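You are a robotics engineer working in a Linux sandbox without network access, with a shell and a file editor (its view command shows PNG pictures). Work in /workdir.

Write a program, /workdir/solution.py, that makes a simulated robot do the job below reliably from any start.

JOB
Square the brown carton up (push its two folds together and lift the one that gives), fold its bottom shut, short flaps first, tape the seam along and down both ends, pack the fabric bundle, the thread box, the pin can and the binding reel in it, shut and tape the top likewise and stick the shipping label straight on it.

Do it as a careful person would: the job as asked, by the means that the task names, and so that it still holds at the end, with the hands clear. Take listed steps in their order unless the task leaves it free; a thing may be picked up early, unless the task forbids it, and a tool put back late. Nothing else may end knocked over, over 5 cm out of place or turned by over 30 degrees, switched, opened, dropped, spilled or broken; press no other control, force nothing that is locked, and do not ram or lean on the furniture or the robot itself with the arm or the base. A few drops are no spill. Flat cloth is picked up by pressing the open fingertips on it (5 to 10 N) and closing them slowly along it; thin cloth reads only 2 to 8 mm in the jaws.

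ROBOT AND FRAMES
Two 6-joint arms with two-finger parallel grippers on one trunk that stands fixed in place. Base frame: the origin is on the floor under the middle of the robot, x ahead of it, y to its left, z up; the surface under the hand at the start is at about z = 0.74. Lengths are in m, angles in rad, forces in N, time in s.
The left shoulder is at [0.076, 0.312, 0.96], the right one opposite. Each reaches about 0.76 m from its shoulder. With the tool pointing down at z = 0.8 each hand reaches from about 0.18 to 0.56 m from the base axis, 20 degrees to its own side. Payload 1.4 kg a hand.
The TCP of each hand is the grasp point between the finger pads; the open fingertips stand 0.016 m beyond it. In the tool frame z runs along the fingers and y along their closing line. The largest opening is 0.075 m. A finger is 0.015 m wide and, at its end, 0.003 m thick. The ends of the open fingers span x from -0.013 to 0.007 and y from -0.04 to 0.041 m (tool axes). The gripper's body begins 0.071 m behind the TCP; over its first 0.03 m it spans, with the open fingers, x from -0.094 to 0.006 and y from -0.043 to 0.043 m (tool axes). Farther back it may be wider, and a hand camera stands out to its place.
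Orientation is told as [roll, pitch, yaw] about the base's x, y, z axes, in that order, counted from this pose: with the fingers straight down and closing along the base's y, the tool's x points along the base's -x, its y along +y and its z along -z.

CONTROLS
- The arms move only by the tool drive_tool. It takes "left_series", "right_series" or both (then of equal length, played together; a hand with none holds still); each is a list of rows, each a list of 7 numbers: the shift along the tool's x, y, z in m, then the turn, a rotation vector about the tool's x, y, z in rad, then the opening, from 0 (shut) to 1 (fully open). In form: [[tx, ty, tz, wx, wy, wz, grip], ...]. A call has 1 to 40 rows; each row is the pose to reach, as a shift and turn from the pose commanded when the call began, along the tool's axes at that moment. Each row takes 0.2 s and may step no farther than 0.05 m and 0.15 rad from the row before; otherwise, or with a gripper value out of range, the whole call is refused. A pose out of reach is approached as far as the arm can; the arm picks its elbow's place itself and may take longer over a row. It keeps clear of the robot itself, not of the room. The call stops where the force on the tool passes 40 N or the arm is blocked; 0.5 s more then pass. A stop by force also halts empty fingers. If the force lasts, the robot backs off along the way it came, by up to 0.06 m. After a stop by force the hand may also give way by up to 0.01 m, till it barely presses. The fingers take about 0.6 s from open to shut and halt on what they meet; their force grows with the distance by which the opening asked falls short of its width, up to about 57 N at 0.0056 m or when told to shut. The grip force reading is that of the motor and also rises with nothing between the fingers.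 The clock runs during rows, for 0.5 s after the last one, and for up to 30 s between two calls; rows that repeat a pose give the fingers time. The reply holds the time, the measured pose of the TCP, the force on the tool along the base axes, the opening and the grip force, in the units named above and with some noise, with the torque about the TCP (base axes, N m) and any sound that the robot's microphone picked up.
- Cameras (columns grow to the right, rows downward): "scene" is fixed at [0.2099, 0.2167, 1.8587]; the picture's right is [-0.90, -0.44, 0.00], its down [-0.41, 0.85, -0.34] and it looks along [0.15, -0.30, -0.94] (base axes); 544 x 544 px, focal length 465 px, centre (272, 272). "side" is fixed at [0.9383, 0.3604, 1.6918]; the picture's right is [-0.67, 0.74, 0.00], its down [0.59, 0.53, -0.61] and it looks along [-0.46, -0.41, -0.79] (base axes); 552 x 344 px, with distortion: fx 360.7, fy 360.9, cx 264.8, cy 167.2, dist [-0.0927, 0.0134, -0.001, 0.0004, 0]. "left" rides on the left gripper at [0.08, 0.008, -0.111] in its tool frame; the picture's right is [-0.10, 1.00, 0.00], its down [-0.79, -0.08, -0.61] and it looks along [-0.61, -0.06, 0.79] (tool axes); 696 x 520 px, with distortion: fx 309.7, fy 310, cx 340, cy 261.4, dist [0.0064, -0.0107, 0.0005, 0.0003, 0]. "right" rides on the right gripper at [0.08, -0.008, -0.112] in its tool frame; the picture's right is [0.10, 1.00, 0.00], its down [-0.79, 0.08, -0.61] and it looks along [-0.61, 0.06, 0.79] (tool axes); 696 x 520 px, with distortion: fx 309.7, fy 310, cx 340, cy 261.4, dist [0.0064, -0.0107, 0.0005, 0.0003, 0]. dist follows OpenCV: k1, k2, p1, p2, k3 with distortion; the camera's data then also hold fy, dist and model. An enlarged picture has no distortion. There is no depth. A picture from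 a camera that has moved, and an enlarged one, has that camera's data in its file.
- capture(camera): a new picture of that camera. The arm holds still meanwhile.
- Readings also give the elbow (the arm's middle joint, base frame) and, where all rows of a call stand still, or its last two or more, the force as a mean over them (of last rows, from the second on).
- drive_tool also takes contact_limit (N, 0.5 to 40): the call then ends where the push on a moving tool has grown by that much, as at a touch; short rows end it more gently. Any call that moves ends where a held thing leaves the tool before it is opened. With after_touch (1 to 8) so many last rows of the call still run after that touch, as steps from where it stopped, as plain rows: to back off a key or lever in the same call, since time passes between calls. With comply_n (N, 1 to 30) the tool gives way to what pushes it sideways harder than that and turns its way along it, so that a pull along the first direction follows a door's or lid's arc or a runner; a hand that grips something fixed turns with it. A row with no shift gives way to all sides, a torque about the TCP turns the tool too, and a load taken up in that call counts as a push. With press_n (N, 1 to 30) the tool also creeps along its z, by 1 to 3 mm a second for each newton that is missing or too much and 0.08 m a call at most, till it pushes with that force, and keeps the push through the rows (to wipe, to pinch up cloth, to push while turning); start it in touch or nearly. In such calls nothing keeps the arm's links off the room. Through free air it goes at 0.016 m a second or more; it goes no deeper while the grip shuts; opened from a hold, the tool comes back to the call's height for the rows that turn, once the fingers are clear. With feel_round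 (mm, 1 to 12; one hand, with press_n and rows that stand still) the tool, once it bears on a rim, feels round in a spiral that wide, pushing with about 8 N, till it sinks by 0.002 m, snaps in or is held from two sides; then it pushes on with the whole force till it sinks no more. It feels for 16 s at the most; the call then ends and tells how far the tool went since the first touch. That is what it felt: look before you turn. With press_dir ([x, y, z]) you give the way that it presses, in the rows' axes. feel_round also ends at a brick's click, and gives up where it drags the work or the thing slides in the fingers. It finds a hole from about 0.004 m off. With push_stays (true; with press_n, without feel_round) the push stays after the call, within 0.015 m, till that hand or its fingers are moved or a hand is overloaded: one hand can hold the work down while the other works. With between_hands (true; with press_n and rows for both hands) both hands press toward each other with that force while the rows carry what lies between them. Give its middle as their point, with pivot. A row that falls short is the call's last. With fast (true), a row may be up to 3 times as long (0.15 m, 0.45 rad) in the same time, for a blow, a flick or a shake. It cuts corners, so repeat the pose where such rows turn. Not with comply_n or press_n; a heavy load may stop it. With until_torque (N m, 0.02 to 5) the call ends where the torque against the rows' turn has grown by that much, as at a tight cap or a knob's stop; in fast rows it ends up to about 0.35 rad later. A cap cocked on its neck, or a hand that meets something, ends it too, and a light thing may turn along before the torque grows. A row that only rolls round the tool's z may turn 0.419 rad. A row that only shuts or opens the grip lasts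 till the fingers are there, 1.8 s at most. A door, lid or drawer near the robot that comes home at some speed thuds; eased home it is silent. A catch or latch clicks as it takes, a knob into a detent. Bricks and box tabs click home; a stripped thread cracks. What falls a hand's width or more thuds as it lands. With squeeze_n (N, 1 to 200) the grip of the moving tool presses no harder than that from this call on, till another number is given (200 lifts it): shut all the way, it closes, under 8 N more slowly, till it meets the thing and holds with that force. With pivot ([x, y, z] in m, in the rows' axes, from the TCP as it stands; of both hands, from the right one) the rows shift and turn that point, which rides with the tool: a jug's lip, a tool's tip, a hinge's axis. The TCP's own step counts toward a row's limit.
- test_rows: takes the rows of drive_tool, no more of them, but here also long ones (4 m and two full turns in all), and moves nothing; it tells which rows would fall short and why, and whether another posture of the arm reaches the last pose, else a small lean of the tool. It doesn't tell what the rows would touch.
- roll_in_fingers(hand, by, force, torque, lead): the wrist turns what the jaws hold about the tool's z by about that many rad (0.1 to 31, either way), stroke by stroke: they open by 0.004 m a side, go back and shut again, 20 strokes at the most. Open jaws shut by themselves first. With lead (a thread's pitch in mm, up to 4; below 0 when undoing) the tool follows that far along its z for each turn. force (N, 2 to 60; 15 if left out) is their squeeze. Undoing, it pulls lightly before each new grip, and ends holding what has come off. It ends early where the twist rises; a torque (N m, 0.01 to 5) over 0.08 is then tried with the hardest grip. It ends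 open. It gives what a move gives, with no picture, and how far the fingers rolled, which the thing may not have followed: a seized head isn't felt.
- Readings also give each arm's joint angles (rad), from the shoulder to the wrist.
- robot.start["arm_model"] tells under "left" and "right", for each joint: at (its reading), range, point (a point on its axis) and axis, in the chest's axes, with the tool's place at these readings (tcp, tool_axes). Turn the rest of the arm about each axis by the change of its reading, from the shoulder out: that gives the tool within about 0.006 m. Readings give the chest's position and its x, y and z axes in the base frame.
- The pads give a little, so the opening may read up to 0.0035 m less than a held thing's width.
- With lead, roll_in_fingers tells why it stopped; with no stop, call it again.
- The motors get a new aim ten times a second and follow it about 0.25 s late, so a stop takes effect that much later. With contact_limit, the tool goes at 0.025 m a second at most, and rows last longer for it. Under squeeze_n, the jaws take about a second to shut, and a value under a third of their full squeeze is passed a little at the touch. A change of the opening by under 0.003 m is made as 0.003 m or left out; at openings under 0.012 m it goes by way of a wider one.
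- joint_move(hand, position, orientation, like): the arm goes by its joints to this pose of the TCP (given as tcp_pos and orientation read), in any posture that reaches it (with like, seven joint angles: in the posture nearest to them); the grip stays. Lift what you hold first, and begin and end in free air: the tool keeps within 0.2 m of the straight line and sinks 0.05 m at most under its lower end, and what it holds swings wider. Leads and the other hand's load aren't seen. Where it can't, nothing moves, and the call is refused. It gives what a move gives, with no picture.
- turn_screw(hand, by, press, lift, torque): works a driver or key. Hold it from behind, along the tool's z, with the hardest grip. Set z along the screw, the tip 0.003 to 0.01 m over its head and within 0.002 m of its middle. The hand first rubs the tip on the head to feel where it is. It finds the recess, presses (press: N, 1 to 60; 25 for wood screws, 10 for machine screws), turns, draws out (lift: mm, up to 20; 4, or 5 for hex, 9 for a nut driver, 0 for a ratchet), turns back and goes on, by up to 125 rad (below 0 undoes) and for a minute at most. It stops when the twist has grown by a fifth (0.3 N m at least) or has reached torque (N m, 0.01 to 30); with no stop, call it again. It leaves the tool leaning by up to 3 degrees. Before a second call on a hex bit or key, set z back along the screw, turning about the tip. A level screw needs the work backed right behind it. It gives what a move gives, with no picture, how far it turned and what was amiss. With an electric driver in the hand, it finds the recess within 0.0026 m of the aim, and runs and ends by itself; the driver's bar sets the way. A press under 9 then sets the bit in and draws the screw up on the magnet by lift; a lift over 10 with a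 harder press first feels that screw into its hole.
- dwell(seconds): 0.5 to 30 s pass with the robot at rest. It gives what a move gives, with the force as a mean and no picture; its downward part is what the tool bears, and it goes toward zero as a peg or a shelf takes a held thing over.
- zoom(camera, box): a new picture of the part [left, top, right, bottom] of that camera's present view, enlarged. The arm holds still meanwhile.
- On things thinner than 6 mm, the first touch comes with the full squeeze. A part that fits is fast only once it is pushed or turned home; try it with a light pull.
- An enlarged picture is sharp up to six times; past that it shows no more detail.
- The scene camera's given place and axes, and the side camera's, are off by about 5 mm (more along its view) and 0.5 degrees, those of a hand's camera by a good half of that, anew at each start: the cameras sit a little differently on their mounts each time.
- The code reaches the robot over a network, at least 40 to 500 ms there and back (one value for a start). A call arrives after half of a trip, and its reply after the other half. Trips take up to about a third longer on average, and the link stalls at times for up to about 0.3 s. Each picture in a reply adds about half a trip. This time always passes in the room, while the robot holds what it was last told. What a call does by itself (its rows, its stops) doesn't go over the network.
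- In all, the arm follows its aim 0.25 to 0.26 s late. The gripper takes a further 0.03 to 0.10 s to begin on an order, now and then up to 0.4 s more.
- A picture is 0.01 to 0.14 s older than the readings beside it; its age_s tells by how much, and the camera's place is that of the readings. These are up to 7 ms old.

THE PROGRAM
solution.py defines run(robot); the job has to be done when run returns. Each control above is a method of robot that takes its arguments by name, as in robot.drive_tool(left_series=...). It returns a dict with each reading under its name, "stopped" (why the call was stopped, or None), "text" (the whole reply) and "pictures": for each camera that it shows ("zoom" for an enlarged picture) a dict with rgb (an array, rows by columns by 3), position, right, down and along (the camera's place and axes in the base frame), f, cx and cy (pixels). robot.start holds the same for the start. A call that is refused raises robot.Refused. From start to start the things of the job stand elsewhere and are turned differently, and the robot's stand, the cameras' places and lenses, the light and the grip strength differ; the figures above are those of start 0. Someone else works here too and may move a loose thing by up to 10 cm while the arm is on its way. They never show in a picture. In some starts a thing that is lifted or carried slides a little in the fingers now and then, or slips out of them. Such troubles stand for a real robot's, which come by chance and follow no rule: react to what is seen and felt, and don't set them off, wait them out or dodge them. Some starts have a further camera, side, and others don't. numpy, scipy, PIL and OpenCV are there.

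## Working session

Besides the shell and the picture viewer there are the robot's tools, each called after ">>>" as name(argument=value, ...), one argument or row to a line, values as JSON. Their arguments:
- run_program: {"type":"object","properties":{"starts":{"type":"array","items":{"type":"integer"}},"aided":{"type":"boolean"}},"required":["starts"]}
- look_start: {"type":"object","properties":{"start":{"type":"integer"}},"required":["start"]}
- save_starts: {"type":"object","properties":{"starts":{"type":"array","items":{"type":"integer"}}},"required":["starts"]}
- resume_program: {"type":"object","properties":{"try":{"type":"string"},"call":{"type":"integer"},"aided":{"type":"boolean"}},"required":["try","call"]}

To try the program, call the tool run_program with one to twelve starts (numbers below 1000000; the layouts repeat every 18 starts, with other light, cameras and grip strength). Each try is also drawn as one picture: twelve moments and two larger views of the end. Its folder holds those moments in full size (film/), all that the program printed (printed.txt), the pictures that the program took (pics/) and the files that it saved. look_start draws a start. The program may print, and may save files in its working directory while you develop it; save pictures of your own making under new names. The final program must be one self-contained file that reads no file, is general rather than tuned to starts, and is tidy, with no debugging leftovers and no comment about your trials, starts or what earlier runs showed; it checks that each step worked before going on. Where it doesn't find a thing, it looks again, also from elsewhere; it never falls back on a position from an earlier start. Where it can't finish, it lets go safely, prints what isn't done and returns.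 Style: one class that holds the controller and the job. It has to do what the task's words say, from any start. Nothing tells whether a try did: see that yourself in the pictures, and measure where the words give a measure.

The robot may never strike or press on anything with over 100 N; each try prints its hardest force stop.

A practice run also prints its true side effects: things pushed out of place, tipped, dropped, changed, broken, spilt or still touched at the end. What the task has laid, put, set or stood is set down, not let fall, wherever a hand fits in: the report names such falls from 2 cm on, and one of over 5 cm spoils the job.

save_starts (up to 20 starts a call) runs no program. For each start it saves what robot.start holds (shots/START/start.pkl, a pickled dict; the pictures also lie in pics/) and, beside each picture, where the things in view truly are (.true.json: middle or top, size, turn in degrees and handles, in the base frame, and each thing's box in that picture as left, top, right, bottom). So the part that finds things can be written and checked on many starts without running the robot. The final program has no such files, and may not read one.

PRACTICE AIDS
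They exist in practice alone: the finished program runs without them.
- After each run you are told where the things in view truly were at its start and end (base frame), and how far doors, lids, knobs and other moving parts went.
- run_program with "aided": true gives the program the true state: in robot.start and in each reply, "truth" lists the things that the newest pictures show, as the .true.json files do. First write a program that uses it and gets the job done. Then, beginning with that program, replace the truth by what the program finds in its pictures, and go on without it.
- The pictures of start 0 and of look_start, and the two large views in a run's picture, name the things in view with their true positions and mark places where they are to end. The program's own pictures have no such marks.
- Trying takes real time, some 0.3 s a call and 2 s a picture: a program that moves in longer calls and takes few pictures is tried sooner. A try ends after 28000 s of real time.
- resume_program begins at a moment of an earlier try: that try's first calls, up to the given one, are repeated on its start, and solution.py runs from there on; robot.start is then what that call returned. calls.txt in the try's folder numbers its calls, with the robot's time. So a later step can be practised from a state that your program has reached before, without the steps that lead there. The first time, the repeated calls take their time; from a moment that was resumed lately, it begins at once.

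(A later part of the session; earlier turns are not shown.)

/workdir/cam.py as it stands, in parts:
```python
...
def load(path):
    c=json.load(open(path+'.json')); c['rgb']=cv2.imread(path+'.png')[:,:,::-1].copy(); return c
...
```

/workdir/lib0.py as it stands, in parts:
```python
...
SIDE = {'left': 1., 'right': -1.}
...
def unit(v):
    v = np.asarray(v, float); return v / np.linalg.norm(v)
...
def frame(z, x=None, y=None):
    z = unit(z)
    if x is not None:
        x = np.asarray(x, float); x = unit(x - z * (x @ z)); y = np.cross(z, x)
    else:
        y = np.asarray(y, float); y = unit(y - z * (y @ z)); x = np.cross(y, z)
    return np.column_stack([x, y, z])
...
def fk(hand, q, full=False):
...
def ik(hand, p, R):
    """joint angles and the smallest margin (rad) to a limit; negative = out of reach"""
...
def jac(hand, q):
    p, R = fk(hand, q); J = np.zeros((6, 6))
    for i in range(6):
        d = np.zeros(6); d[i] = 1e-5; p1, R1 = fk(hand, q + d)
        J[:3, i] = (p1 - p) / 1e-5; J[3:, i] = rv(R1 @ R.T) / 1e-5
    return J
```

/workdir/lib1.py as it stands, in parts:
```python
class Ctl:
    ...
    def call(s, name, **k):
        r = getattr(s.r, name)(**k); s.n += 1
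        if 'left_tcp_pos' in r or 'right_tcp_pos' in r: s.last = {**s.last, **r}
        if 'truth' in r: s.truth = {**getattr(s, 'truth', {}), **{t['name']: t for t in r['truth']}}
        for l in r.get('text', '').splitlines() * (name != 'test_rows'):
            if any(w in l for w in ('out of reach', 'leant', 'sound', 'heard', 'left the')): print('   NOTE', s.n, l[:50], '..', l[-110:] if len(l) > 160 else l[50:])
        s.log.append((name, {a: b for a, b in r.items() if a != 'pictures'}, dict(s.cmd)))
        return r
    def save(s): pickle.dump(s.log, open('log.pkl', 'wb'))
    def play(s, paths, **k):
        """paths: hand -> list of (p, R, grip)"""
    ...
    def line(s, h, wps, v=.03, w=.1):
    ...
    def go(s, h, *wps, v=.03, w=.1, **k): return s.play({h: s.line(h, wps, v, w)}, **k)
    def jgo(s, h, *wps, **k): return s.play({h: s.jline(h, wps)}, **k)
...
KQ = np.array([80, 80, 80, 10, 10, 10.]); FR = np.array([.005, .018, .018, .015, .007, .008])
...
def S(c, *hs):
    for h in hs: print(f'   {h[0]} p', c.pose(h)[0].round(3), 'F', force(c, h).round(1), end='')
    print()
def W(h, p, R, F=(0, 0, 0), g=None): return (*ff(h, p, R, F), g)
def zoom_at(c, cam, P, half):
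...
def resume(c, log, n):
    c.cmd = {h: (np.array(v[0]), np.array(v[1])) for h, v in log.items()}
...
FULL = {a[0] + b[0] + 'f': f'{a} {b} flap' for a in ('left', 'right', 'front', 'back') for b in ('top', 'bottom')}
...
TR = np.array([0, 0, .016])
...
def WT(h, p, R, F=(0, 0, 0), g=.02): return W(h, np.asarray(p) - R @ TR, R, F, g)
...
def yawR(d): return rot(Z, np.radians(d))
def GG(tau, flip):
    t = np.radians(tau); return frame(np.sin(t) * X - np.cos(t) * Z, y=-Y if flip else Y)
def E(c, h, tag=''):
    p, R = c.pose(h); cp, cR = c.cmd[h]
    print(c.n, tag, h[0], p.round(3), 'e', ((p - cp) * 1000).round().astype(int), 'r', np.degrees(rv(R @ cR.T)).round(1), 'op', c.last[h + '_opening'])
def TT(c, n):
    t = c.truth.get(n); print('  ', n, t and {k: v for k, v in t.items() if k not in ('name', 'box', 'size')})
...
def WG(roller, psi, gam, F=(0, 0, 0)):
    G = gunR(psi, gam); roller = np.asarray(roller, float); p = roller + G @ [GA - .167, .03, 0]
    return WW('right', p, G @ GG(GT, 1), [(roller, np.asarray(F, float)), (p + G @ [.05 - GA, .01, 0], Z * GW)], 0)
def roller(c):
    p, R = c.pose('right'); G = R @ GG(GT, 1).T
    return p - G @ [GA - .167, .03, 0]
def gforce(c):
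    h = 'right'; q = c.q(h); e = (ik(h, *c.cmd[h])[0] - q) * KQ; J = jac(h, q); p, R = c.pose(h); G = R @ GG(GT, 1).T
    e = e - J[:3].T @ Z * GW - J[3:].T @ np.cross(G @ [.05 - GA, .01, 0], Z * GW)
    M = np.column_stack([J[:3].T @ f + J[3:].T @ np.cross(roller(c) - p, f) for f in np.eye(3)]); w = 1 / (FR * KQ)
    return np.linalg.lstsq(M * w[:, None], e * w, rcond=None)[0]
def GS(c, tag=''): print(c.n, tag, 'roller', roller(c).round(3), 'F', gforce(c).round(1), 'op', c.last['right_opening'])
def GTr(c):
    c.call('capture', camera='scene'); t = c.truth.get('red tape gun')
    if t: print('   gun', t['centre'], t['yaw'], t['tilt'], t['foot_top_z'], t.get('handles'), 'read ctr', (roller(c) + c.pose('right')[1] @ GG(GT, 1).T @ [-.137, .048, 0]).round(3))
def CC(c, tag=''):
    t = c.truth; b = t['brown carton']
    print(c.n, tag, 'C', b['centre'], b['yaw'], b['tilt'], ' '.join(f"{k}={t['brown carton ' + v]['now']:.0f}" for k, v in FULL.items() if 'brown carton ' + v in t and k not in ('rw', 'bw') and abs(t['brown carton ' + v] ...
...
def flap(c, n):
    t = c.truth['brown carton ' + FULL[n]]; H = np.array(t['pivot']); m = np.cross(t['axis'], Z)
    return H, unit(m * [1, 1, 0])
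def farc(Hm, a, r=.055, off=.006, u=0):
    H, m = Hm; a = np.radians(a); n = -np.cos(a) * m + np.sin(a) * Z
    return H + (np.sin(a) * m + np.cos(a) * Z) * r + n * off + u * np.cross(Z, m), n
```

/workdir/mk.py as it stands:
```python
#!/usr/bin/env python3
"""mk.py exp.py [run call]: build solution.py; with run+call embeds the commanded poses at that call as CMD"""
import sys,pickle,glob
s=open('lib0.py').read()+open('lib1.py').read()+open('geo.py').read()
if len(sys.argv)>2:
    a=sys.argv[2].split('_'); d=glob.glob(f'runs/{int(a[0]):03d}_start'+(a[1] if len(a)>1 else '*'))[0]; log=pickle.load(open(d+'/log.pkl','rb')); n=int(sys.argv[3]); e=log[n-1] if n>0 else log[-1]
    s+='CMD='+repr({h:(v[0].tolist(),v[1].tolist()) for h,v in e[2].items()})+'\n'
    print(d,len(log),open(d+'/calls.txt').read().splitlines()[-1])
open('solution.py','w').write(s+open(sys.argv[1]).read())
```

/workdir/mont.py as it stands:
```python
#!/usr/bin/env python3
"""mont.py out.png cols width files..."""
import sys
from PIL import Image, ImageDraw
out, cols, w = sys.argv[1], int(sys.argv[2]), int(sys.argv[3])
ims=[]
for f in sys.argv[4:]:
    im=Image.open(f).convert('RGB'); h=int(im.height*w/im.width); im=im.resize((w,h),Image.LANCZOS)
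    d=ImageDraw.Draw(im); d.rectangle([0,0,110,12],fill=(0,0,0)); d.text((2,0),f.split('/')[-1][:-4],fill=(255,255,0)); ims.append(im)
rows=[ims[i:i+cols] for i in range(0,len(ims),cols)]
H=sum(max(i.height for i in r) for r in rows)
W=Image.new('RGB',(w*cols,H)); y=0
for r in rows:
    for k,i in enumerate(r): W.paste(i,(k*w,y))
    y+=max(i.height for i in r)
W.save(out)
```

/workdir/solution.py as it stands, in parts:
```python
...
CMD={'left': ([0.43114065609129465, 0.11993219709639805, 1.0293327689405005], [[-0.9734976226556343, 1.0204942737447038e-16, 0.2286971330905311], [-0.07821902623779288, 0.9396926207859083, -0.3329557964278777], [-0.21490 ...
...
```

```bash
cd /workdir && cat e9.py e10.py
```

```text
def run(robot):
    c = Ctl(robot); h='right'
    G=yawR(29); P0=np.array([.6405,-.185,.769])+G@[-.045,0,0]; R=G@GG(25,0)
    c.jgo(h,(P0+[0,0,.12],R,.7),(P0+[0,0,.05],R,.7)); c.go(h,(P0+[0,0,.002],R),v=.015); E(c,h)
    c.go(h,(None,None,0)); c.go(h,(P0+[0,0,.1],R),v=.015); E(c,h); c.call('capture',camera='right'); TT(c,'red tape gun')
    G=yawR(85); P1=np.array([.54,-.33,.769]); R=G@GG(25,0)
    c.go(h,(P1+[0,0,.1],R)); E(c,h); c.go(h,(P1+[0,0,.003],R),v=.01); E(c,h); c.go(h,(None,None,.7)); c.go(h,(P1+[0,0,.09],R))
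    R=G@GG(15,1); P2=P1+G@[.005,0,0]
    c.jgo(h,(P2+[0,0,.09],R)); c.call('capture',camera='right');TT(c,'red tape gun')
    c.go(h,(P2+[0,0,.002],R),v=.015); E(c,h); c.go(h,(None,None,0)); c.go(h,(P2+[0,0,.12],R),v=.015); E(c,h)
    Rg=np.column_stack([-Z,yawR(-70)@X,np.cross(-Z,yawR(-70)@X)])
    c.jgo(h,(np.array([.45,-.05,1.03]),Rg@GG(15,1))); E(c,h)
    tgt=np.array([.46,-.02,.85]); RL=frame([.8,-.5,-.25],x=[0,0,-1])
    RL=frame([.55,-.55,.1],x=[0,0,-1]); RL=frame([.5,-.5,-.75],x=[-1,1,0])
    c.call('capture',camera='scene'); TT(c,'red tape gun'); zoom_at(c,'side',tgt+[0,0,.06],.2)
    c.save()
def run(robot):
    c = Ctl(robot); resume(c,CMD,0); c.grip={'left':1,'right':0}; h='right'; psi=-70; s=yawR(psi)@X
    for gam,x,f,d in ((55,.51,9,-1),(0,.56,14,1)):
        r0=np.array([x,-.085 if d<0 else 0,.764])
        c.go(h,WG(r0+[0,0,.04],psi,gam))
        c.go(h,WG(r0,psi,gam,[0,0,-f]),v=.01); GS(c,'down'); c.call('dwell',seconds=1)
        for u in (.03,.06):
            c.go(h,WG(r0+d*s*u,psi,gam,[0,0,-f]),v=.005); GS(c,u)
        c.go(h,WG(r0+d*s*.06+[0,0,.03],psi,gam),v=.008); GS(c,'up'); zoom_at(c,'side',r0,.15); GTr(c)
    c.save()
```

```bash
cd /workdir && ls runs/042_start5/ runs/042_start5/pics | head -40; cat runs/042_start5/calls.txt | tail -16
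```

```text
runs/042_start5/:
calls.txt
film
film.png
log.pkl
pics
printed.txt
solution.py

runs/042_start5/pics:
089_scene.json
089_scene.png
105_side.json
105_side.png
106_zoom.json
106_zoom.png
57 122.5 s dwell
58 122.7 s capture
59 126.6 s drive_tool
60 128.9 s drive_tool
61 130.4 s drive_tool
62 131.8 s drive_tool
63 134.4 s drive_tool
64 138.3 s drive_tool
65 139.8 s drive_tool
66 142.1 s drive_tool
67 146.0 s drive_tool
68 148.1 s drive_tool
69 149.8 s drive_tool
70 152.0 s drive_tool
71 152.2 s capture
72 152.6 s zoom
```

```bash
cd /workdir && cat > t.py <<'E'
exec(open('lib0.py').read()+open('lib1.py').read()+open('geo.py').read())
import itertools
for zc in (.904,.832):
 for psi in (-90,-70,-55):
  C=np.array([.47,0,zc]); e=-yawR(psi)@X; m=yawR(psi+90)@X
  for h,far in (('right',-1),('left',1),('left',-1),('right',1)):
    res=[]; s=SIDE[h]; H=C+far*m*.078; mi=-far*m
    for t,sg in itertools.product((0,20,35,50,65,80),(1,-1)):
        mm=[]
        for be in (0,20,40,55,70):
            u=np.sin(np.radians(be))*mi+np.cos(np.radians(be))*Z; tt=np.radians(t); R=frame(-u*np.cos(tt)-s*e*np.sin(tt),x=sg*(s*e*np.cos(tt)-u*np.sin(tt)))
            mm.append(ik(h,H+u*.055+s*e*.08,R)[1])
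        res.append((round(min(mm),2),round(min(mm[:4]),2),t,sg))
    res.sort(reverse=True); print(zc,psi,h,'far' if far>0 else 'near',[tuple(map(float,a)) for a in res[:3]])
E
python3 t.py
```

```text
0.904 -90 right near [(0.03, 0.06, 80.0, 1.0), (-0.38, -0.38, 80.0, -1.0), (-0.43, -0.09, 65.0, -1.0)]
0.904 -90 left far [(0.33, 0.33, 65.0, 1.0), (0.29, 0.29, 50.0, -1.0), (0.25, 0.25, 65.0, -1.0)]
0.904 -90 left near [(0.03, 0.06, 80.0, 1.0), (-0.38, -0.38, 80.0, -1.0), (-0.43, -0.09, 65.0, -1.0)]
0.904 -90 right far [(0.33, 0.33, 65.0, 1.0), (0.29, 0.29, 50.0, -1.0), (0.25, 0.25, 65.0, -1.0)]
0.904 -70 right near [(-1.08, -0.93, 35.0, -1.0), (-1.09, -0.95, 50.0, -1.0), (-1.1, -0.9, 80.0, -1.0)]
0.904 -70 left far [(0.48, 0.48, 35.0, 1.0), (0.44, 0.64, 50.0, 1.0), (0.28, 0.57, 65.0, 1.0)]
0.904 -70 left near [(0.33, 0.38, 80.0, 1.0), (0.15, 0.27, 65.0, 1.0), (-0.0, 0.34, 50.0, 1.0)]
0.904 -70 right far [(-0.7, -0.7, 50.0, -1.0), (-0.7, -0.7, 35.0, -1.0), (-0.73, -0.73, 20.0, -1.0)]
0.904 -55 right near [(-1.15, -1.06, 65.0, -1.0), (-1.21, -1.16, 80.0, -1.0), (-1.3, -1.13, 50.0, -1.0)]
0.904 -55 left far [(0.73, 0.78, 35.0, 1.0), (0.49, 0.64, 50.0, 1.0), (0.37, 0.37, 20.0, 1.0)]
0.904 -55 left near [(0.41, 0.53, 65.0, 1.0), (0.26, 0.46, 35.0, 1.0), (0.25, 0.43, 50.0, 1.0)]
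0.904 -55 right far [(-0.99, -0.99, 0.0, 1.0), (-1.08, -1.08, 0.0, -1.0), (-1.09, -1.09, 20.0, 1.0)]
0.832 -90 right near [(0.03, 0.06, 80.0, 1.0), (-0.3, 0.08, 65.0, -1.0), (-0.38, -0.38, 80.0, -1.0)]
0.832 -90 left far [(0.29, 0.29, 50.0, -1.0), (0.27, 0.27, 35.0, -1.0), (0.25, 0.25, 65.0, -1.0)]
0.832 -90 left near [(0.03, 0.06, 80.0, 1.0), (-0.3, 0.08, 65.0, -1.0), (-0.38, -0.38, 80.0, -1.0)]
0.832 -90 right far [(0.29, 0.29, 50.0, -1.0), (0.27, 0.27, 35.0, -1.0), (0.25, 0.25, 65.0, -1.0)]
0.832 -70 right near [(-0.97, -0.82, 50.0, -1.0), (-0.98, -0.85, 65.0, -1.0), (-1.02, -0.87, 80.0, -1.0)]
0.832 -70 left far [(0.36, 0.36, 20.0, 1.0), (0.33, 0.7, 35.0, 1.0), (0.11, 0.56, 50.0, 1.0)]
0.832 -70 left near [(0.2, 0.36, 80.0, 1.0), (0.18, 0.34, 50.0, 1.0), (0.15, 0.27, 65.0, 1.0)]
0.832 -70 right far [(-0.51, -0.51, 35.0, -1.0), (-0.51, -0.51, 20.0, -1.0), (-0.53, -0.53, 35.0, 1.0)]
0.832 -55 right near [(-1.05, -0.94, 65.0, -1.0), (-1.08, -1.04, 80.0, -1.0), (-1.33, -1.11, 50.0, -1.0)]
0.832 -55 left far [(0.51, 0.77, 35.0, 1.0), (0.51, 0.65, 20.0, 1.0), (0.17, 0.57, 50.0, 1.0)]
0.832 -55 left near [(0.41, 0.5, 65.0, 1.0), (0.26, 0.46, 35.0, 1.0), (0.25, 0.43, 50.0, 1.0)]
0.832 -55 right far [(-0.74, -0.74, 0.0, 1.0), (-0.84, -0.84, 0.0, -1.0), (-0.85, -0.85, 20.0, 1.0)]
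```

```bash
cd /workdir && cat > e19.py <<'E'
def run(robot):
    c = Ctl(robot); resume(c,CMD,0); c.grip={'left':0,'right':.02}; c.call('capture',camera='scene')
    F=flap(c,'fbf'); B=flap(c,'bbf'); C0=(F[0]+B[0])/2; C0[2]=.906
    C=np.array([.49,.01,.906]); Q=yawR(23); m=Q@F[1]; m=unit(m); e=np.cross(Z,m)
    p,R=c.cmd['left']; p1=C+Q@(p-C0); R1=Q@R
    RR=frame(m*.4-e*-.3-Z,x=-m); F=(C-m*.078,m); B=(C+m*.078,-m)
    c.go('right',(c.cmd['right'][0]+[-.03,-.07,.03],))
    c.go('left',(p+Z*.015,R),(p1+Z*.015,R1),(p1,R1),v=.01); CC(c,'moved')
    F=flap(c,'fbf'); B=flap(c,'bbf'); m=F[1]; e=np.cross(Z,m); C=(F[0]+B[0])/2; print(C)
    c.go('right',WT('right',farc(F,0,.10,.05,-.04)[0],RR),WT('right',farc(F,0,.055,.035,-.02)[0],RR)); CC(c,'pre')
    for aa in ((0,15,30),(45,60),(75,90)):
        def FF(a): return -farc(F,a)[1]*(1.5+a/13)
        c.play({'right':c.line('right',[WT('right',farc(F,a,.058,u=-.02)[0],RR,FF(a)) for a in aa],v=.01),
                'left':c.line('left',[W('left',p1+Z*.005,R1,-m*(FF(a)@m)) for a in aa],v=.003)}); CC(c,aa[-1]); S(c,'left','right')
    zoom_at(c,'side',[.46,0,.92],.2)
    c.save()
E
python3 mk.py e19.py 42 8 && python3 dry.py 5 42 8
```

```text
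runs/042_start5 15 72 152.6 s zoom
dry ok
```

>>> resume_program(
  try="042_start5",
  call=65,
  aided=true,
)

```text
start 5: the program ran to its end; ended at 154 s after 9 calls; force stops 0; side effects: wr carton back bottom is still touched; wr carton front bottom is still touched; picture: runs/043_start5/film.png
truly, at the start (base frame, m): brown carton middle [0.499, 0.164, 0.742], turned -90.0 degrees; fabric bundle middle [0.415, 0.359, 0.756], turned 75.0 degrees; brown carton inside top [0.462, 0.164, 0.821], turned -90.0 degrees; thread box middle [0.518, 0.42, 0.755], turned -93.0 degrees; pin can middle [0.438, -0.167, 0.753], turned -144.0 degrees; binding reel middle [0.44, -0.312, 0.757], turned 58.0 degrees; shipping label middle [0.635, 0.4, 0.815], turned -76.0 degrees
truly, at the end (base frame, m): brown carton middle [0.444, -0.017, 0.862], turned -52.0 degrees; fabric bundle middle [0.415, 0.359, 0.756], turned 75.0 degrees; brown carton inside top [0.506, 0.032, 0.9], turned -52.0 degrees; thread box middle [0.518, 0.42, 0.755], turned -93.0 degrees; pin can middle [0.436, -0.169, 0.753], turned -144.0 degrees; binding reel middle [0.44, -0.312, 0.757], turned 58.0 degrees; shipping label middle [0.635, 0.4, 0.815], turned -76.0 degrees; brown carton front bottom flap middle [0.456, -0.007, 0.942], turned to 24.1 degrees (shut 90.0, open 0.0); brown carton left bottom flap middle [0.468, 0.079, 0.904], turned to 87.9 degrees (shut 90.0, open 0.0); brown carton left wall middle [0.445, 0.111, 0.862], turned to 87.8 degrees (shut 90.0, open 0.0); brown carton back bottom flap middle [0.544, 0.054, 0.921], turned to 67.4 degrees (shut 90.0, open 0.0); brown carton right bottom flap middle [0.549, -0.02, 0.903], turned to 89.1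 degrees (shut 90.0, open 0.0); brown carton back wall middle [0.573, 0.076, 0.862], turned to 92.2 degrees (shut 90.0, open 0.0); brown carton right wall middle [0.572, -0.052, 0.862], turned to 87.8 degrees (shut 90.0, open 0.0); brown carton front top flap middle [0.443, -0.018, 0.779], turned to -1.8 degrees (shut 90.0, open 0.0); brown carton left top flap middle [0.444, 0.112, 0.783], turned to -1.2 degrees (shut 90.0, open 0.0)
truly, parts that move: brown carton left bottom flap turns from 90 (shut) to 0 (open) degrees: 75 at the start, 75 to 100.3 on the way, 87.9 at the end; brown carton right bottom flap turns from 90 (shut) to 0 (open) degrees: 68.6 at the start, 68.6 to 109 on the way, 89.1 at the end; brown carton front bottom flap turns from 90 (shut) to 0 (open) degrees: -1.2 at the start, -1.5 to 24.1 on the way, 24.1 at the end; brown carton left wall turns from 90 (shut) to 0 (open) degrees: 87.5 at the start, 87.4 to 89.8 on the way, 87.8 at the end; brown carton right wall turns from 90 (shut) to 0 (open) degrees: 87.5 at the start, 87.4 to 89.8 on the way, 87.8 at the end; brown carton back bottom flap turns from 90 (shut) to 0 (open) degrees: -1.8 at the start, -1.8 to 67.4 on the way, 67.4 at the end; brown carton back wall turns from 90 (shut) to 0 (open) degrees: 92.5 at the start, 90.2 to 92.6 on the way, 92.2 at the end; brown carton left top flap turns from 90 (shut) to 0 (open) degrees: -1.2 at the start, -1.2 to -1.2 on the way, -1.2 at the end
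3 moved C [0.413, -0.028, 0.865] -61.0 90 lbf=87 rbf=89 bbf=67 lw=88
[0.4835 0.009  0.909 ]
4 pre C [0.413, -0.028, 0.865] -61.0 90 lbf=87 rbf=89 bbf=67 lw=88
5 30 C [0.423, -0.026, 0.866] -58.0 90 lbf=88 rbf=89 fbf=15 btf=3 bbf=67 lw=88
   l p [0.476 0.096 0.921] F [-6.7 -0.4 -0.9]   r p [ 0.433 -0.044  0.974] F [ 3.6  2.4 -2.3]
6 60 C [0.436, -0.02, 0.864] -54.0 90 lbf=88 rbf=89 fbf=20 btf=3 bbf=67 lw=88
   l p [0.481 0.103 0.92 ] F [-6.5 -2.4 -0.9]   r p [ 0.444 -0.04   0.948] F [ 4.3  2.9 -3.9]
7 90 C [0.444, -0.017, 0.862] -52.0 90 lbf=88 rbf=89 ftf=-2 fbf=24 btf=3 bbf=67 lw=88
   l p [0.484 0.108 0.92 ] F [-5.7 -0.8 -0.3]   r p [ 0.445 -0.043  0.922] F [ 2.6  3.1 -7. ]
```

```bash
cd /workdir && cat > t.py <<'E'
exec(open('lib0.py').read()+open('lib1.py').read())
def show(run,idxs,h,fl):
    log=pickle.load(open(f'runs/{run}_start5/log.pkl','rb')); tr={}
    for i,(n,r,cmd) in enumerate(log,1):
        tr.update({t['name']:t for t in r.get('truth',[])})
        if i in idxs:
            t=tr['brown carton '+FULL[fl]]; q=np.array(r[h+'_joint angles'])[[0,1,3,4,5,6]]; tau=(ik(h,*cmd[h])[0]-q)*KQ; J=jac(h,q); w=np.linalg.solve(J.T,tau); p=fk(h,q)[0]
            M=(w[3:]+np.cross(p-t['pivot'],w[:3]))@t['axis']
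            print(run,i,fl,t['now'],'M',round(M,3),'F',w[:3].round(1),'tau',tau.round(2),'ft',r[h+'_ft_force'],r[h+'_ft_torque'],'tip-piv',(p+fk(h,q)[1]@TR-t['pivot']).round(3))
show('042',(5,6,7,8),'left','bbf'); show('043',(4,5,6,7),'right','fbf'); show('036',range(5,10),'left','lbf')
E
python3 t.py
```

```text
042 5 bbf 9.5 M 2.199 F [-11.3  -2.   -2. ] tau [ 0.45 -0.73  1.31 -0.02  0.09  0.07] ft [5.7, 1.6, 2.5] [0.34, 0.16, -0.27] tip-piv [-0.013  0.071  0.046]
042 6 bbf 43.7 M 1.974 F [-7.5 -3.6 -6.5] tau [ 1.95  1.54  2.5   0.1   0.14 -0.93] ft [3.8, 3.2, 8.1] [0.03, 1.02, 0.14] tip-piv [-0.043  0.065  0.025]
042 7 bbf 48.2 M 1.139 F [-4.2 -0.4 -5.4] tau [ 0.43  1.54  1.94  0.24  0.13 -0.39] ft [1.5, -0.1, 3.8] [-0.17, 0.13, 0.15] tip-piv [-0.043  0.066  0.024]
042 8 bbf 66.5 M 1.231 F [ 0.7 -2.1 -7.9] tau [ 0.68  2.2   0.94  0.16  0.04 -0.31] ft [1.8, 0.2, 5.5] [-0.02, 0.32, 0.01] tip-piv [-0.049  0.065  0.011]
043 4 fbf -1.5 M 1.651 F [ 4.9  2.9 -0.5] tau [ 0.15  1.59  0.11 -0.05  0.05  0.01] ft [1.6, -0.1, 3.6] [-0.04, 0.09, 0.11] tip-piv [-0.022 -0.035  0.063]
043 5 fbf 15.4 M 3.17 F [11.8  6.3  2.8] tau [ 0.06  1.3  -1.26 -0.91  0.11 -0.06] ft [-14.3, -6.8, -3.0] [0.08, -0.08, -0.07] tip-piv [ 0.014 -0.013  0.05 ]
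043 6 fbf 19.7 M 3.524 F [15.   7.8  0.7] tau [-0.04  2.35 -0.97 -1.12  0.14 -0.08] ft [-12.4, -7.2, 0.8] [0.07, -0.01, -0.06] tip-piv [ 0.01  -0.015  0.025]
043 7 fbf 24.1 M 1.983 F [10.4  5.9 -6.8] tau [ 0.12  4.49  0.93 -0.81  0.06 -0.02] ft [-8.6, -4.8, 7.9] [0.02, -0.57, -0.12] tip-piv [ 0.002 -0.021  0.001]
036 5 lbf 32.9 M 1.725 F [10.9 -8.7 -0.6] tau [ 2.01  2.74 -0.55 -0.33 -0.21  0.18] ft [-0.4, 5.1, 5.5] [-0.02, 0.09, -0.13] tip-piv [-0.024 -0.025  0.045]
036 6 lbf 72.1 M 0.327 F [ -0.6  -3.8 -10.3] tau [ 1.28  3.77  2.51  0.01  0.33 -0.  ] ft [1.0, 2.7, 8.9] [0.03, 0.04, 0.0] tip-piv [-0.022 -0.047  0.018]
036 7 lbf 36.2 M -0.465 F [-1.5  2.4  2.2] tau [-0.65 -1.17 -0.44  0.05 -0.12 -0.06] ft [-0.6, -0.6, -2.6] [0.03, -0.02, 0.1] tip-piv [-0.023 -0.023  0.043]
036 8 lbf 118.4 M -0.031 F [-0.3  1.  -6.7] tau [-0.33  2.5   1.88  0.22  0.36 -0.12] ft [0.3, 0.0, 5.6] [-0.07, 0.04, -0.02] tip-piv [-0.021 -0.044 -0.02 ]
036 9 lbf 65.9 M 0.504 F [ 3.1 -0.2  4.2] tau [-0.16 -0.79 -1.08  0.09 -0.   -0.06] ft [-0.9, -0.6, -3.4] [-0.01, -0.06, 0.07] tip-piv [-0.024 -0.045  0.025]
```

```bash
cd /workdir && ls runs/043_start5/pics runs/043_start5/film
```

```text
runs/043_start5/film:
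00_117s.png
01_117s.png
02_127s.png
03_127s.png
04_134s.png
05_134s.png
06_140s.png
07_140s.png
08_149s.png
09_149s.png
10_154s.png
11_154s.png

runs/043_start5/pics:
100_scene.json
100_scene.png
108_side.json
108_side.png
109_zoom.json
109_zoom.png
```

```bash
cd /workdir && cat > e20.py <<'E'
def run(robot):
    c = Ctl(robot); resume(c,CMD,0); c.grip={'left':0,'right':.02}; c.call('capture',camera='scene'); h='left'
    c.go('right',(c.cmd['right'][0]+[-.03,-.1,.03],))
    def PF(H,be,t,sg,r,ue,back=0,g=None,f=0):
        u=np.sin(np.radians(be))*H[1]+np.cos(np.radians(be))*Z; t=np.radians(t); R=frame(-u*np.cos(t)-e*np.sin(t),x=sg*(e*np.cos(t)-u*np.sin(t)))
        return W(h,H[0]+u*r+e*ue-R[:,2]*back,R,-Z*f,g)
    B=flap(c,'bbf'); e=np.cross(B[1],Z); a=(B,)
    c.go(h,PF(B,85,52,-1,.055,.083,f=8),v=.01); CC(c,'85'); S(c,h)
    c.go(h,PF(B,60,52,-1,.055,.083,f=2),PF(B,42,52,-1,.055,.083,g=.0),PF(B,42,52,-1,.055,.083,g=.3),PF(B,42,52,-1,.055,.083,.06,.3)); CC(c,'rel')
    F=flap(c,'fbf'); e=np.cross(Z,F[1])
    c.jgo(h,PF(F,0,65,1,.06,.086,.07,.6)); c.go(h,PF(F,0,65,1,.06,.086,0,.6),v=.015); c.go(h,(None,None,0)); CC(c,'pinch'); E(c,h)
    for be,f in ((25,4),(50,6),(72,7),(88,8)):
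        c.go(h,PF(F,be-10,65,1,.06,.086,f=f),PF(F,be,65,1,.06,.086,f=f),v=.01); CC(c,be); E(c,h)
    c.go(h,PF(F,60,65,1,.06,.086,f=2),PF(F,42,65,1,.06,.086),PF(F,42,65,1,.06,.086,g=.3),PF(F,42,65,1,.06,.086,.06,.3)); CC(c,'rel')
    F=flap(c,'fbf'); B=flap(c,'bbf'); C=(F[0]+B[0])/2; m=F[1]; e=np.cross(Z,m); print(C)
    RH=frame(-Z-e*.9,x=e); p=C+e*.045
    c.go(h,WT(h,p+Z*.09+e*.03,RH,g=1),WT(h,p+Z*.07,RH,g=1))
    for z,f in ((.03,0),(.02,4),(.004,4),(.004,9),(.004,14),(.004,20)):
        c.go(h,WT(h,p+Z*z,RH,-Z*f,g=1),v=.008); CC(c,f); S(c,h)
    zoom_at(c,'side',[.46,0,.92],.2)
    c.save()
E
python3 mk.py e20.py 43 4 && python3 dry.py 5 43 4
```

```text
runs/043_start5 9 74 153.7 s zoom
   WARN ff left [ 0.3624  0.6339  2.5883 -1.5977  1.528   1.6373] [ 0.3624  0.6774  2.6161 -1.4072  1.5302  1.6023]
   WARN ff left [ 0.266   0.2221  2.3953 -0.55    1.2882  2.1398] [ 0.266   0.2221  2.3953 -0.55    1.2882  2.1398]
   WARN ff left [ 0.266   0.2221  2.3953 -0.55    1.2882  2.1398] [ 0.266   0.2221  2.3953 -0.55    1.2882  2.1398]
   WARN ff left [ 0.2034 -0.0451  2.5442 -0.4222  1.2334  2.1082] [ 0.2034 -0.0451  2.5442 -0.4222  1.2334  2.1082]
   WARN unreachable left -0.081
dry ok
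```

```bash
cd /workdir && sed -i "s/PF(B,85,52/PF(B,81,52/; s/PF(B,42,52/PF(B,52,52/g" e20.py && python3 mk.py e20.py 43 4 && python3 dry.py 5 43 4
```

```text
runs/043_start5 9 74 153.7 s zoom
dry ok
```

>>> resume_program(
  try="043_start5",
  call=69,
  aided=true,
)

```text
start 5: the program ran to its end; ended at 186 s after 21 calls; force stops 0; side effects: wr carton back bottom is still touched; wr carton front bottom is still touched; picture: runs/044_start5/film.png
truly, at the start (base frame, m): brown carton middle [0.499, 0.164, 0.742], turned -90.0 degrees; fabric bundle middle [0.415, 0.359, 0.756], turned 75.0 degrees; brown carton inside top [0.462, 0.164, 0.821], turned -90.0 degrees; thread box middle [0.518, 0.42, 0.755], turned -93.0 degrees; pin can middle [0.438, -0.167, 0.753], turned -144.0 degrees; binding reel middle [0.44, -0.312, 0.757], turned 58.0 degrees; shipping label middle [0.635, 0.4, 0.815], turned -76.0 degrees
truly, at the end (base frame, m): brown carton middle [0.419, -0.036, 0.862], turned -59.0 degrees; fabric bundle middle [0.415, 0.359, 0.756], turned 75.0 degrees; brown carton inside top [0.487, 0.006, 0.9], turned -59.0 degrees; thread box middle [0.518, 0.42, 0.755], turned -93.0 degrees; pin can middle [0.436, -0.169, 0.753], turned -144.0 degrees; binding reel middle [0.44, -0.312, 0.757], turned 58.0 degrees; shipping label middle [0.635, 0.4, 0.815], turned -76.0 degrees; brown carton left bottom flap middle [0.454, 0.06, 0.902], turned to 90.0 degrees (shut 90.0, open 0.0); brown carton front bottom flap middle [0.453, -0.015, 0.906], turned to 90.3 degrees (shut 90.0, open 0.0); brown carton back bottom flap middle [0.522, 0.026, 0.907], turned to 88.1 degrees (shut 90.0, open 0.0); brown carton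 left wall middle [0.434, 0.094, 0.862], turned to 89.8 degrees (shut 90.0, open 0.0); brown carton back wall middle [0.556, 0.047, 0.862], turned to 90.2 degrees (shut 90.0, open 0.0); brown carton right bottom flap middle [0.52, -0.049, 0.902], turned to 90.0 degrees (shut 90.0, open 0.0); brown carton left top flap middle [0.433, 0.095, 0.783], turned to -1.2 degrees (shut 90.0, open 0.0); brown carton right wall middle [0.541, -0.083, 0.862], turned to 89.8 degrees (shut 90.0, open 0.0); brown carton front top flap middle [0.42, -0.035, 0.779], turned to 1.3 degrees (shut 90.0, open 0.0)
truly, parts that move: brown carton left bottom flap turns from 90 (shut) to 0 (open) degrees: 88.2 at the start, 85 to 90 on the way, 90 at the end; brown carton front bottom flap turns from 90 (shut) to 0 (open) degrees: -1.5 at the start, -1.5 to 90.3 on the way, 90.3 at the end; brown carton left wall turns from 90 (shut) to 0 (open) degrees: 89.8 at the start, 87.5 to 89.9 on the way, 89.8 at the end; brown carton back bottom flap turns from 90 (shut) to 0 (open) degrees: 66.5 at the start, 38.4 to 88.1 on the way, 88.1 at the end; brown carton back wall turns from 90 (shut) to 0 (open) degrees: 90.2 at the start, 90.1 to 92.5 on the way, 90.2 at the end; brown carton left top flap turns from 90 (shut) to 0 (open) degrees: -1.2 at the start, -1.2 to -1.2 on the way, -1.2 at the end; brown carton right bottom flap turns from 90 (shut) to 0 (open) degrees: 88.3 at the start, 86.7 to 90 on the way, 90 at the end; brown carton back top flap turns from 90 (shut) to 0 (open) degrees: 1 at the start, -0 to 1.6 on the way, 1.6 at the end
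3 85 C [0.412, -0.029, 0.863] -61.0 90 lbf=89 rbf=89 bbf=79 lw=89
   l p [0.468 0.092 0.907] F [ 4.1 -2.3 -7. ]
4 rel C [0.412, -0.031, 0.862] -60.0 90 lbf=85 rbf=87 bbf=41 lw=89
7 pinch C [0.411, -0.031, 0.863] -59.0 90 lbf=85 rbf=87 bbf=41 lw=89
7  l [0.367 0.046 0.963] e [-2  2 -3] r [ 0.3  0.4 -0.3] op 0.0026
8 25 C [0.415, -0.034, 0.862] -58.0 90 lbf=85 rbf=87 fbf=23 bbf=39 lw=89
8  l [0.39  0.057 0.958] e [ 7 -6 19] r [-1.7 -5.6 -1.2] op 0.0026
9 50 C [0.416, -0.035, 0.862] -59.0 90 lbf=87 rbf=87 fbf=48 bbf=38 lw=90
9  l [0.41  0.068 0.943] e [ 6 -4 25] r [-2.7 -5.7 -2.1] op 0.0026
10 72 C [0.415, -0.036, 0.862] -59.0 90 lbf=89 rbf=88 ftf=2 fbf=71 bbf=38 lw=90
10  l [0.419 0.074 0.922] e [ 2  0 23] r [-2.1 -4.6 -2.3] op 0.0026
11 88 C [0.423, -0.033, 0.872] -57.0 93 lbf=89 rbf=89 fbf=81 bbf=38 lw=90
11  l [0.426 0.079 0.914] e [10  5 28] r [-1.  -9.8  0.7] op 0.0028
12 rel C [0.419, -0.035, 0.862] -59.0 90 lbf=87 rbf=87 fbf=41 bbf=38 lw=89
[0.4875 0.006  0.906 ]
14 0 C [0.419, -0.035, 0.862] -59.0 90 lbf=87 rbf=87 fbf=47 bbf=42 lw=90
   l p [0.464 0.051 0.966] F [ 1.3 -1.3 -3.8]
15 4 C [0.419, -0.035, 0.862] -59.0 90 lbf=88 rbf=88 fbf=57 bbf=56 lw=90
   l p [0.461 0.051 0.95 ] F [ 0.6 -0.4 -5.6]
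16 4 C [0.419, -0.036, 0.862] -59.0 90 lbf=88 rbf=88 fbf=67 btf=2 bbf=62 lw=90
   l p [0.466 0.049 0.941] F [ 1.1 -1.2 -7.6]
17 9 C [0.419, -0.036, 0.862] -59.0 90 lbf=89 rbf=89 fbf=76 btf=2 bbf=74 lw=90
   l p [0.463 0.051 0.931] F [  0.5  -0.5 -11.2]
18 14 C [0.419, -0.036, 0.862] -59.0 90 lbf=89 rbf=89 fbf=85 btf=2 bbf=82 lw=90
   l p [0.462 0.051 0.923] F [ -0.9   0.9 -12.9]
19 20 C [0.419, -0.036, 0.862] -59.0 90 lbf=90 rbf=90 fbf=90 btf=2 bbf=88 lw=90
   l p [0.462 0.053 0.917] F [ -1.4   1.  -18.6]
```

```bash
cd /workdir
ls runs/044_start5/pics; tail -2 runs/044_start5/calls.txt
```

```text
106_scene.json
106_scene.png
128_side.json
128_side.png
129_zoom.json
129_zoom.png
89 185.6 s capture
90 185.9 s zoom
```

View /workdir/runs/044_start5/pics/129_zoom.png

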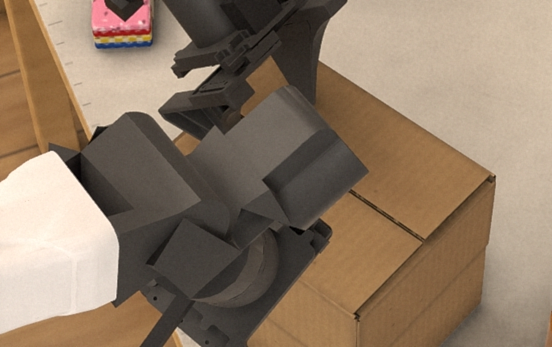

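```bash
cd /workdir && cat > e21.py <<'E'
def run(robot):
    c = Ctl(robot); resume(c,CMD,0); c.grip={'left':1,'right':.02}; h='right'
    G=yawR(29); P0=np.array([.6405,-.185,.769])+G@[-.045,0,0]; R=G@GG(25,0)
    c.jgo(h,(P0+[-.05,-.04,.14],R,.7),(P0+[0,0,.05],R,.7)); c.go(h,(P0+[0,0,.002],R),v=.015)
    c.go(h,(None,None,0)); c.go(h,(P0+[0,0,.03],R),(P0+[0,-.06,.1],R),v=.015)
    G=yawR(85); P1=np.array([.54,-.35,.769]); R=G@GG(25,0)
    c.go(h,(P1+[0,0,.1],R)); c.go(h,(P1+[0,0,.003],R),v=.01); c.go(h,(None,None,.7)); c.go(h,(P1+[0,0,.09],R))
    R=G@GG(15,1); P2=P1+G@[.005,0,0]
    c.jgo(h,(P2+[0,0,.09],R)); c.call('capture',camera='right');TT(c,'red tape gun')
    c.go(h,(P2+[0,0,.002],R),v=.015); c.go(h,(None,None,0)); c.go(h,(P2+[0,-.02,.16],R),v=.015); E(c,h)
    C=np.array([.4875,.006,.906]); psi=-59; s=yawR(psi)@X
    c.jgo(h,WG(C+s*.2+Z*0,psi,0),WG(C+s*.15-Z*.04,psi,0)); GS(c); c.call('capture',camera='right'); GTr(c); CC(c)
    zoom_at(c,'side',C+s*.1,.18)
    c.save()
E
python3 mk.py e21.py 44 0 && python3 dry.py 5 44
```

```text
runs/044_start5 21 90 185.9 s zoom
   WARN unreachable right -0.234
dry ok
```

```bash
cd /workdir && sed -i "s/(P2+\[0,-.02,.16\],R)/(P2+[0,0,.03],R),(P2+[-.06,-.03,.13],R)/" e21.py && python3 mk.py e21.py 44 0 && python3 dry.py 5 44
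```

```text
runs/044_start5 21 90 185.9 s zoom
dry ok
```

>>> resume_program(
  try="044_start5",
  call=90,
  aided=true,
)

```text
start 5: the program ran to its end; ended at 221 s after 18 calls; force stops 0; side effects: wr carton back bottom is still touched; wr carton front bottom is still touched; wr gun is still touched; picture: runs/045_start5/film.png
truly, at the start (base frame, m): brown carton middle [0.499, 0.164, 0.742], turned -90.0 degrees; fabric bundle middle [0.415, 0.359, 0.756], turned 75.0 degrees; brown carton inside top [0.462, 0.164, 0.821], turned -90.0 degrees; thread box middle [0.518, 0.42, 0.755], turned -93.0 degrees; pin can middle [0.438, -0.167, 0.753], turned -144.0 degrees; binding reel middle [0.44, -0.312, 0.757], turned 58.0 degrees; shipping label middle [0.635, 0.4, 0.815], turned -76.0 degrees
truly, at the end (base frame, m): brown carton middle [0.418, -0.036, 0.862], turned -59.0 degrees; fabric bundle middle [0.415, 0.359, 0.756], turned 75.0 degrees; brown carton inside top [0.486, 0.005, 0.9], turned -59.0 degrees; thread box middle [0.518, 0.42, 0.755], turned -93.0 degrees; pin can middle [0.436, -0.169, 0.753], turned -144.0 degrees; binding reel middle [0.436, -0.315, 0.757], turned 59.0 degrees; shipping label middle [0.635, 0.4, 0.815], turned -76.0 degrees; brown carton left bottom flap middle [0.453, 0.06, 0.902], turned to 90.0 degrees (shut 90.0, open 0.0); brown carton back bottom flap middle [0.521, 0.026, 0.907], turned to 89.3 degrees (shut 90.0, open 0.0); brown carton front bottom flap middle [0.452, -0.016, 0.906], turned to 90.3 degrees (shut 90.0, open 0.0); brown carton left wall middle [0.433, 0.093, 0.862], turned to 89.9 degrees (shut 90.0, open 0.0); red tape gun middle [0.584, -0.161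, 0.991], turned -68.0 degrees; brown carton back wall middle [0.554, 0.046, 0.862], turned to 90.1 degrees (shut 90.0, open 0.0); brown carton right bottom flap middle [0.519, -0.049, 0.902], turned to 90.0 degrees (shut 90.0, open 0.0); brown carton left top flap middle [0.432, 0.094, 0.783], turned to -1.2 degrees (shut 90.0, open 0.0); brown carton right wall middle [0.54, -0.083, 0.862], turned to 89.9 degrees (shut 90.0, open 0.0)
truly, parts that move: brown carton left bottom flap turns from 90 (shut) to 0 (open) degrees: 88.2 at the start, 85 to 90 on the way, 90 at the end; brown carton front bottom flap turns from 90 (shut) to 0 (open) degrees: -1.5 at the start, -1.5 to 90.3 on the way, 90.3 at the end; brown carton left wall turns from 90 (shut) to 0 (open) degrees: 89.8 at the start, 87.5 to 89.9 on the way, 89.9 at the end; brown carton back bottom flap turns from 90 (shut) to 0 (open) degrees: 66.5 at the start, 38.4 to 89.3 on the way, 89.3 at the end; brown carton back wall turns from 90 (shut) to 0 (open) degrees: 90.2 at the start, 90.1 to 92.5 on the way, 90.1 at the end; brown carton left top flap turns from 90 (shut) to 0 (open) degrees: -1.2 at the start, -1.2 to -1.2 on the way, -1.2 at the end; brown carton right bottom flap turns from 90 (shut) to 0 (open) degrees: 88.3 at the start, 86.7 to 90 on the way, 90 at the end; brown carton back top flap turns from 90 (shut) to 0 (open) degrees: 1 at the start, -0 to 1.6 on the way, 1.6 at the end
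   red tape gun {'centre': [0.537, -0.28, 0.769], 'yaw': 86.0, 'tilt': 0, 'foot_top_z': [0.74, 0.798], 'handles': [[0.549, -0.374, 0.769]]}
13  r [ 0.482 -0.382  0.878] e [  2  -7 -22] r [-2.5  1.4  0.5] op 0.0218
14  roller [ 0.553 -0.123  0.854] F [ 1.6  0.6 -0.8] op 0.0218
   gun [0.584, -0.161, 0.991] -68.0 90 [0.835, 1.148] [[0.574, -0.142, 1.084]] read ctr [ 0.585 -0.164  0.989]
16  C [0.418, -0.036, 0.862] -59.0 90 lbf=90 rbf=90 fbf=90 bbf=89 lw=90
```

```bash
cd /workdir && ls runs/045_start5/pics; tail -1 runs/045_start5/calls.txt; python3 mont.py v/m.png 2 600 $(ls runs/045_start5/pics/*zoom.png) $(ls runs/045_start5/pics/*right.png | tail -1)
```

```text
130_zoom.json
130_zoom.png
142_right.json
142_right.png
148_right.json
148_right.png
149_scene.json
149_scene.png
150_side.json
150_side.png
151_zoom.json
151_zoom.png
108 221.2 s zoom
```

View /workdir/v/m.png

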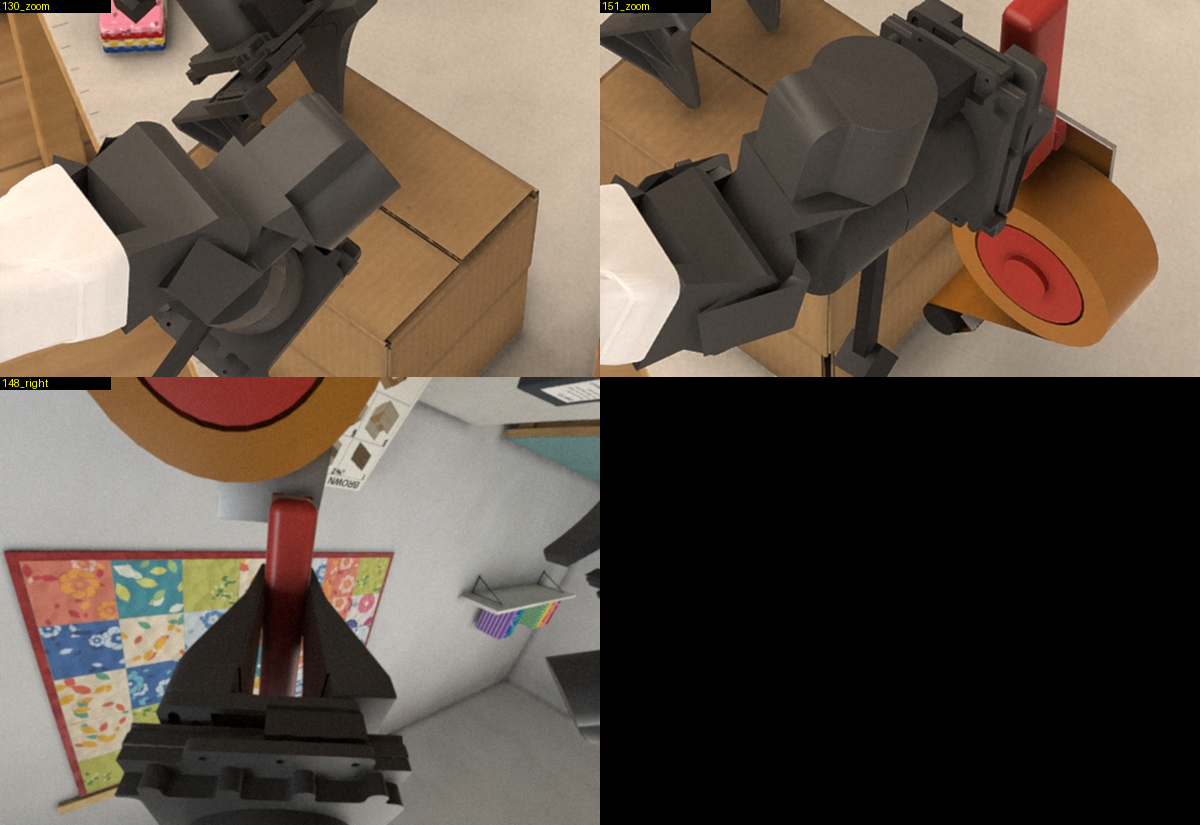

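```bash
cd /workdir && cat > e22.py <<'E'
def run(robot):
    c = Ctl(robot); resume(c,CMD,0); c.grip={'left':1,'right':0}; h='right'
    C=np.array([.4865,.005,.906]); psi=-59; s=yawR(psi)@X; m=np.cross(Z,s); o=m*.008+Z*.008
    def G(u,z,gam=0,fs=0,fz=0): return WG(C+o+s*u+Z*z,psi,gam,s*fs+Z*fz)
    def P(tag):
        r=roller(c)-C; f=gforce(c); print(c.n,tag,'u,m,z',np.round([r@s,r@m,r[2]],3),'F',np.round([f@s,f@m,f[2]],1))
    c.go(h,G(.13,-.045),G(.117,-.045,0,-6),v=.008); P('press'); c.call('dwell',seconds=1)
    c.go(h,G(.117,-.02,0,-6,1),v=.005); P('up'); c.go(h,G(.117,0,0,-6,1),G(.1135,.011,0,-4,-2),G(.105,.0155,0,-2,-6),v=.005); P('corner'); CC(c)
    c.go(h,G(.07,.0155,0,-2,-6),v=.005); P('top'); CC(c); zoom_at(c,'side',C+s*.1,.12); GTr(c)
    print([k for k in c.truth if 'carton' not in k]); print(c.last['text'][-300:])
    c.save()
E
python3 mk.py e22.py 45 0 && python3 dry.py 5 45
```

```text
runs/045_start5 18 108 221.2 s zoom
dry ok
```

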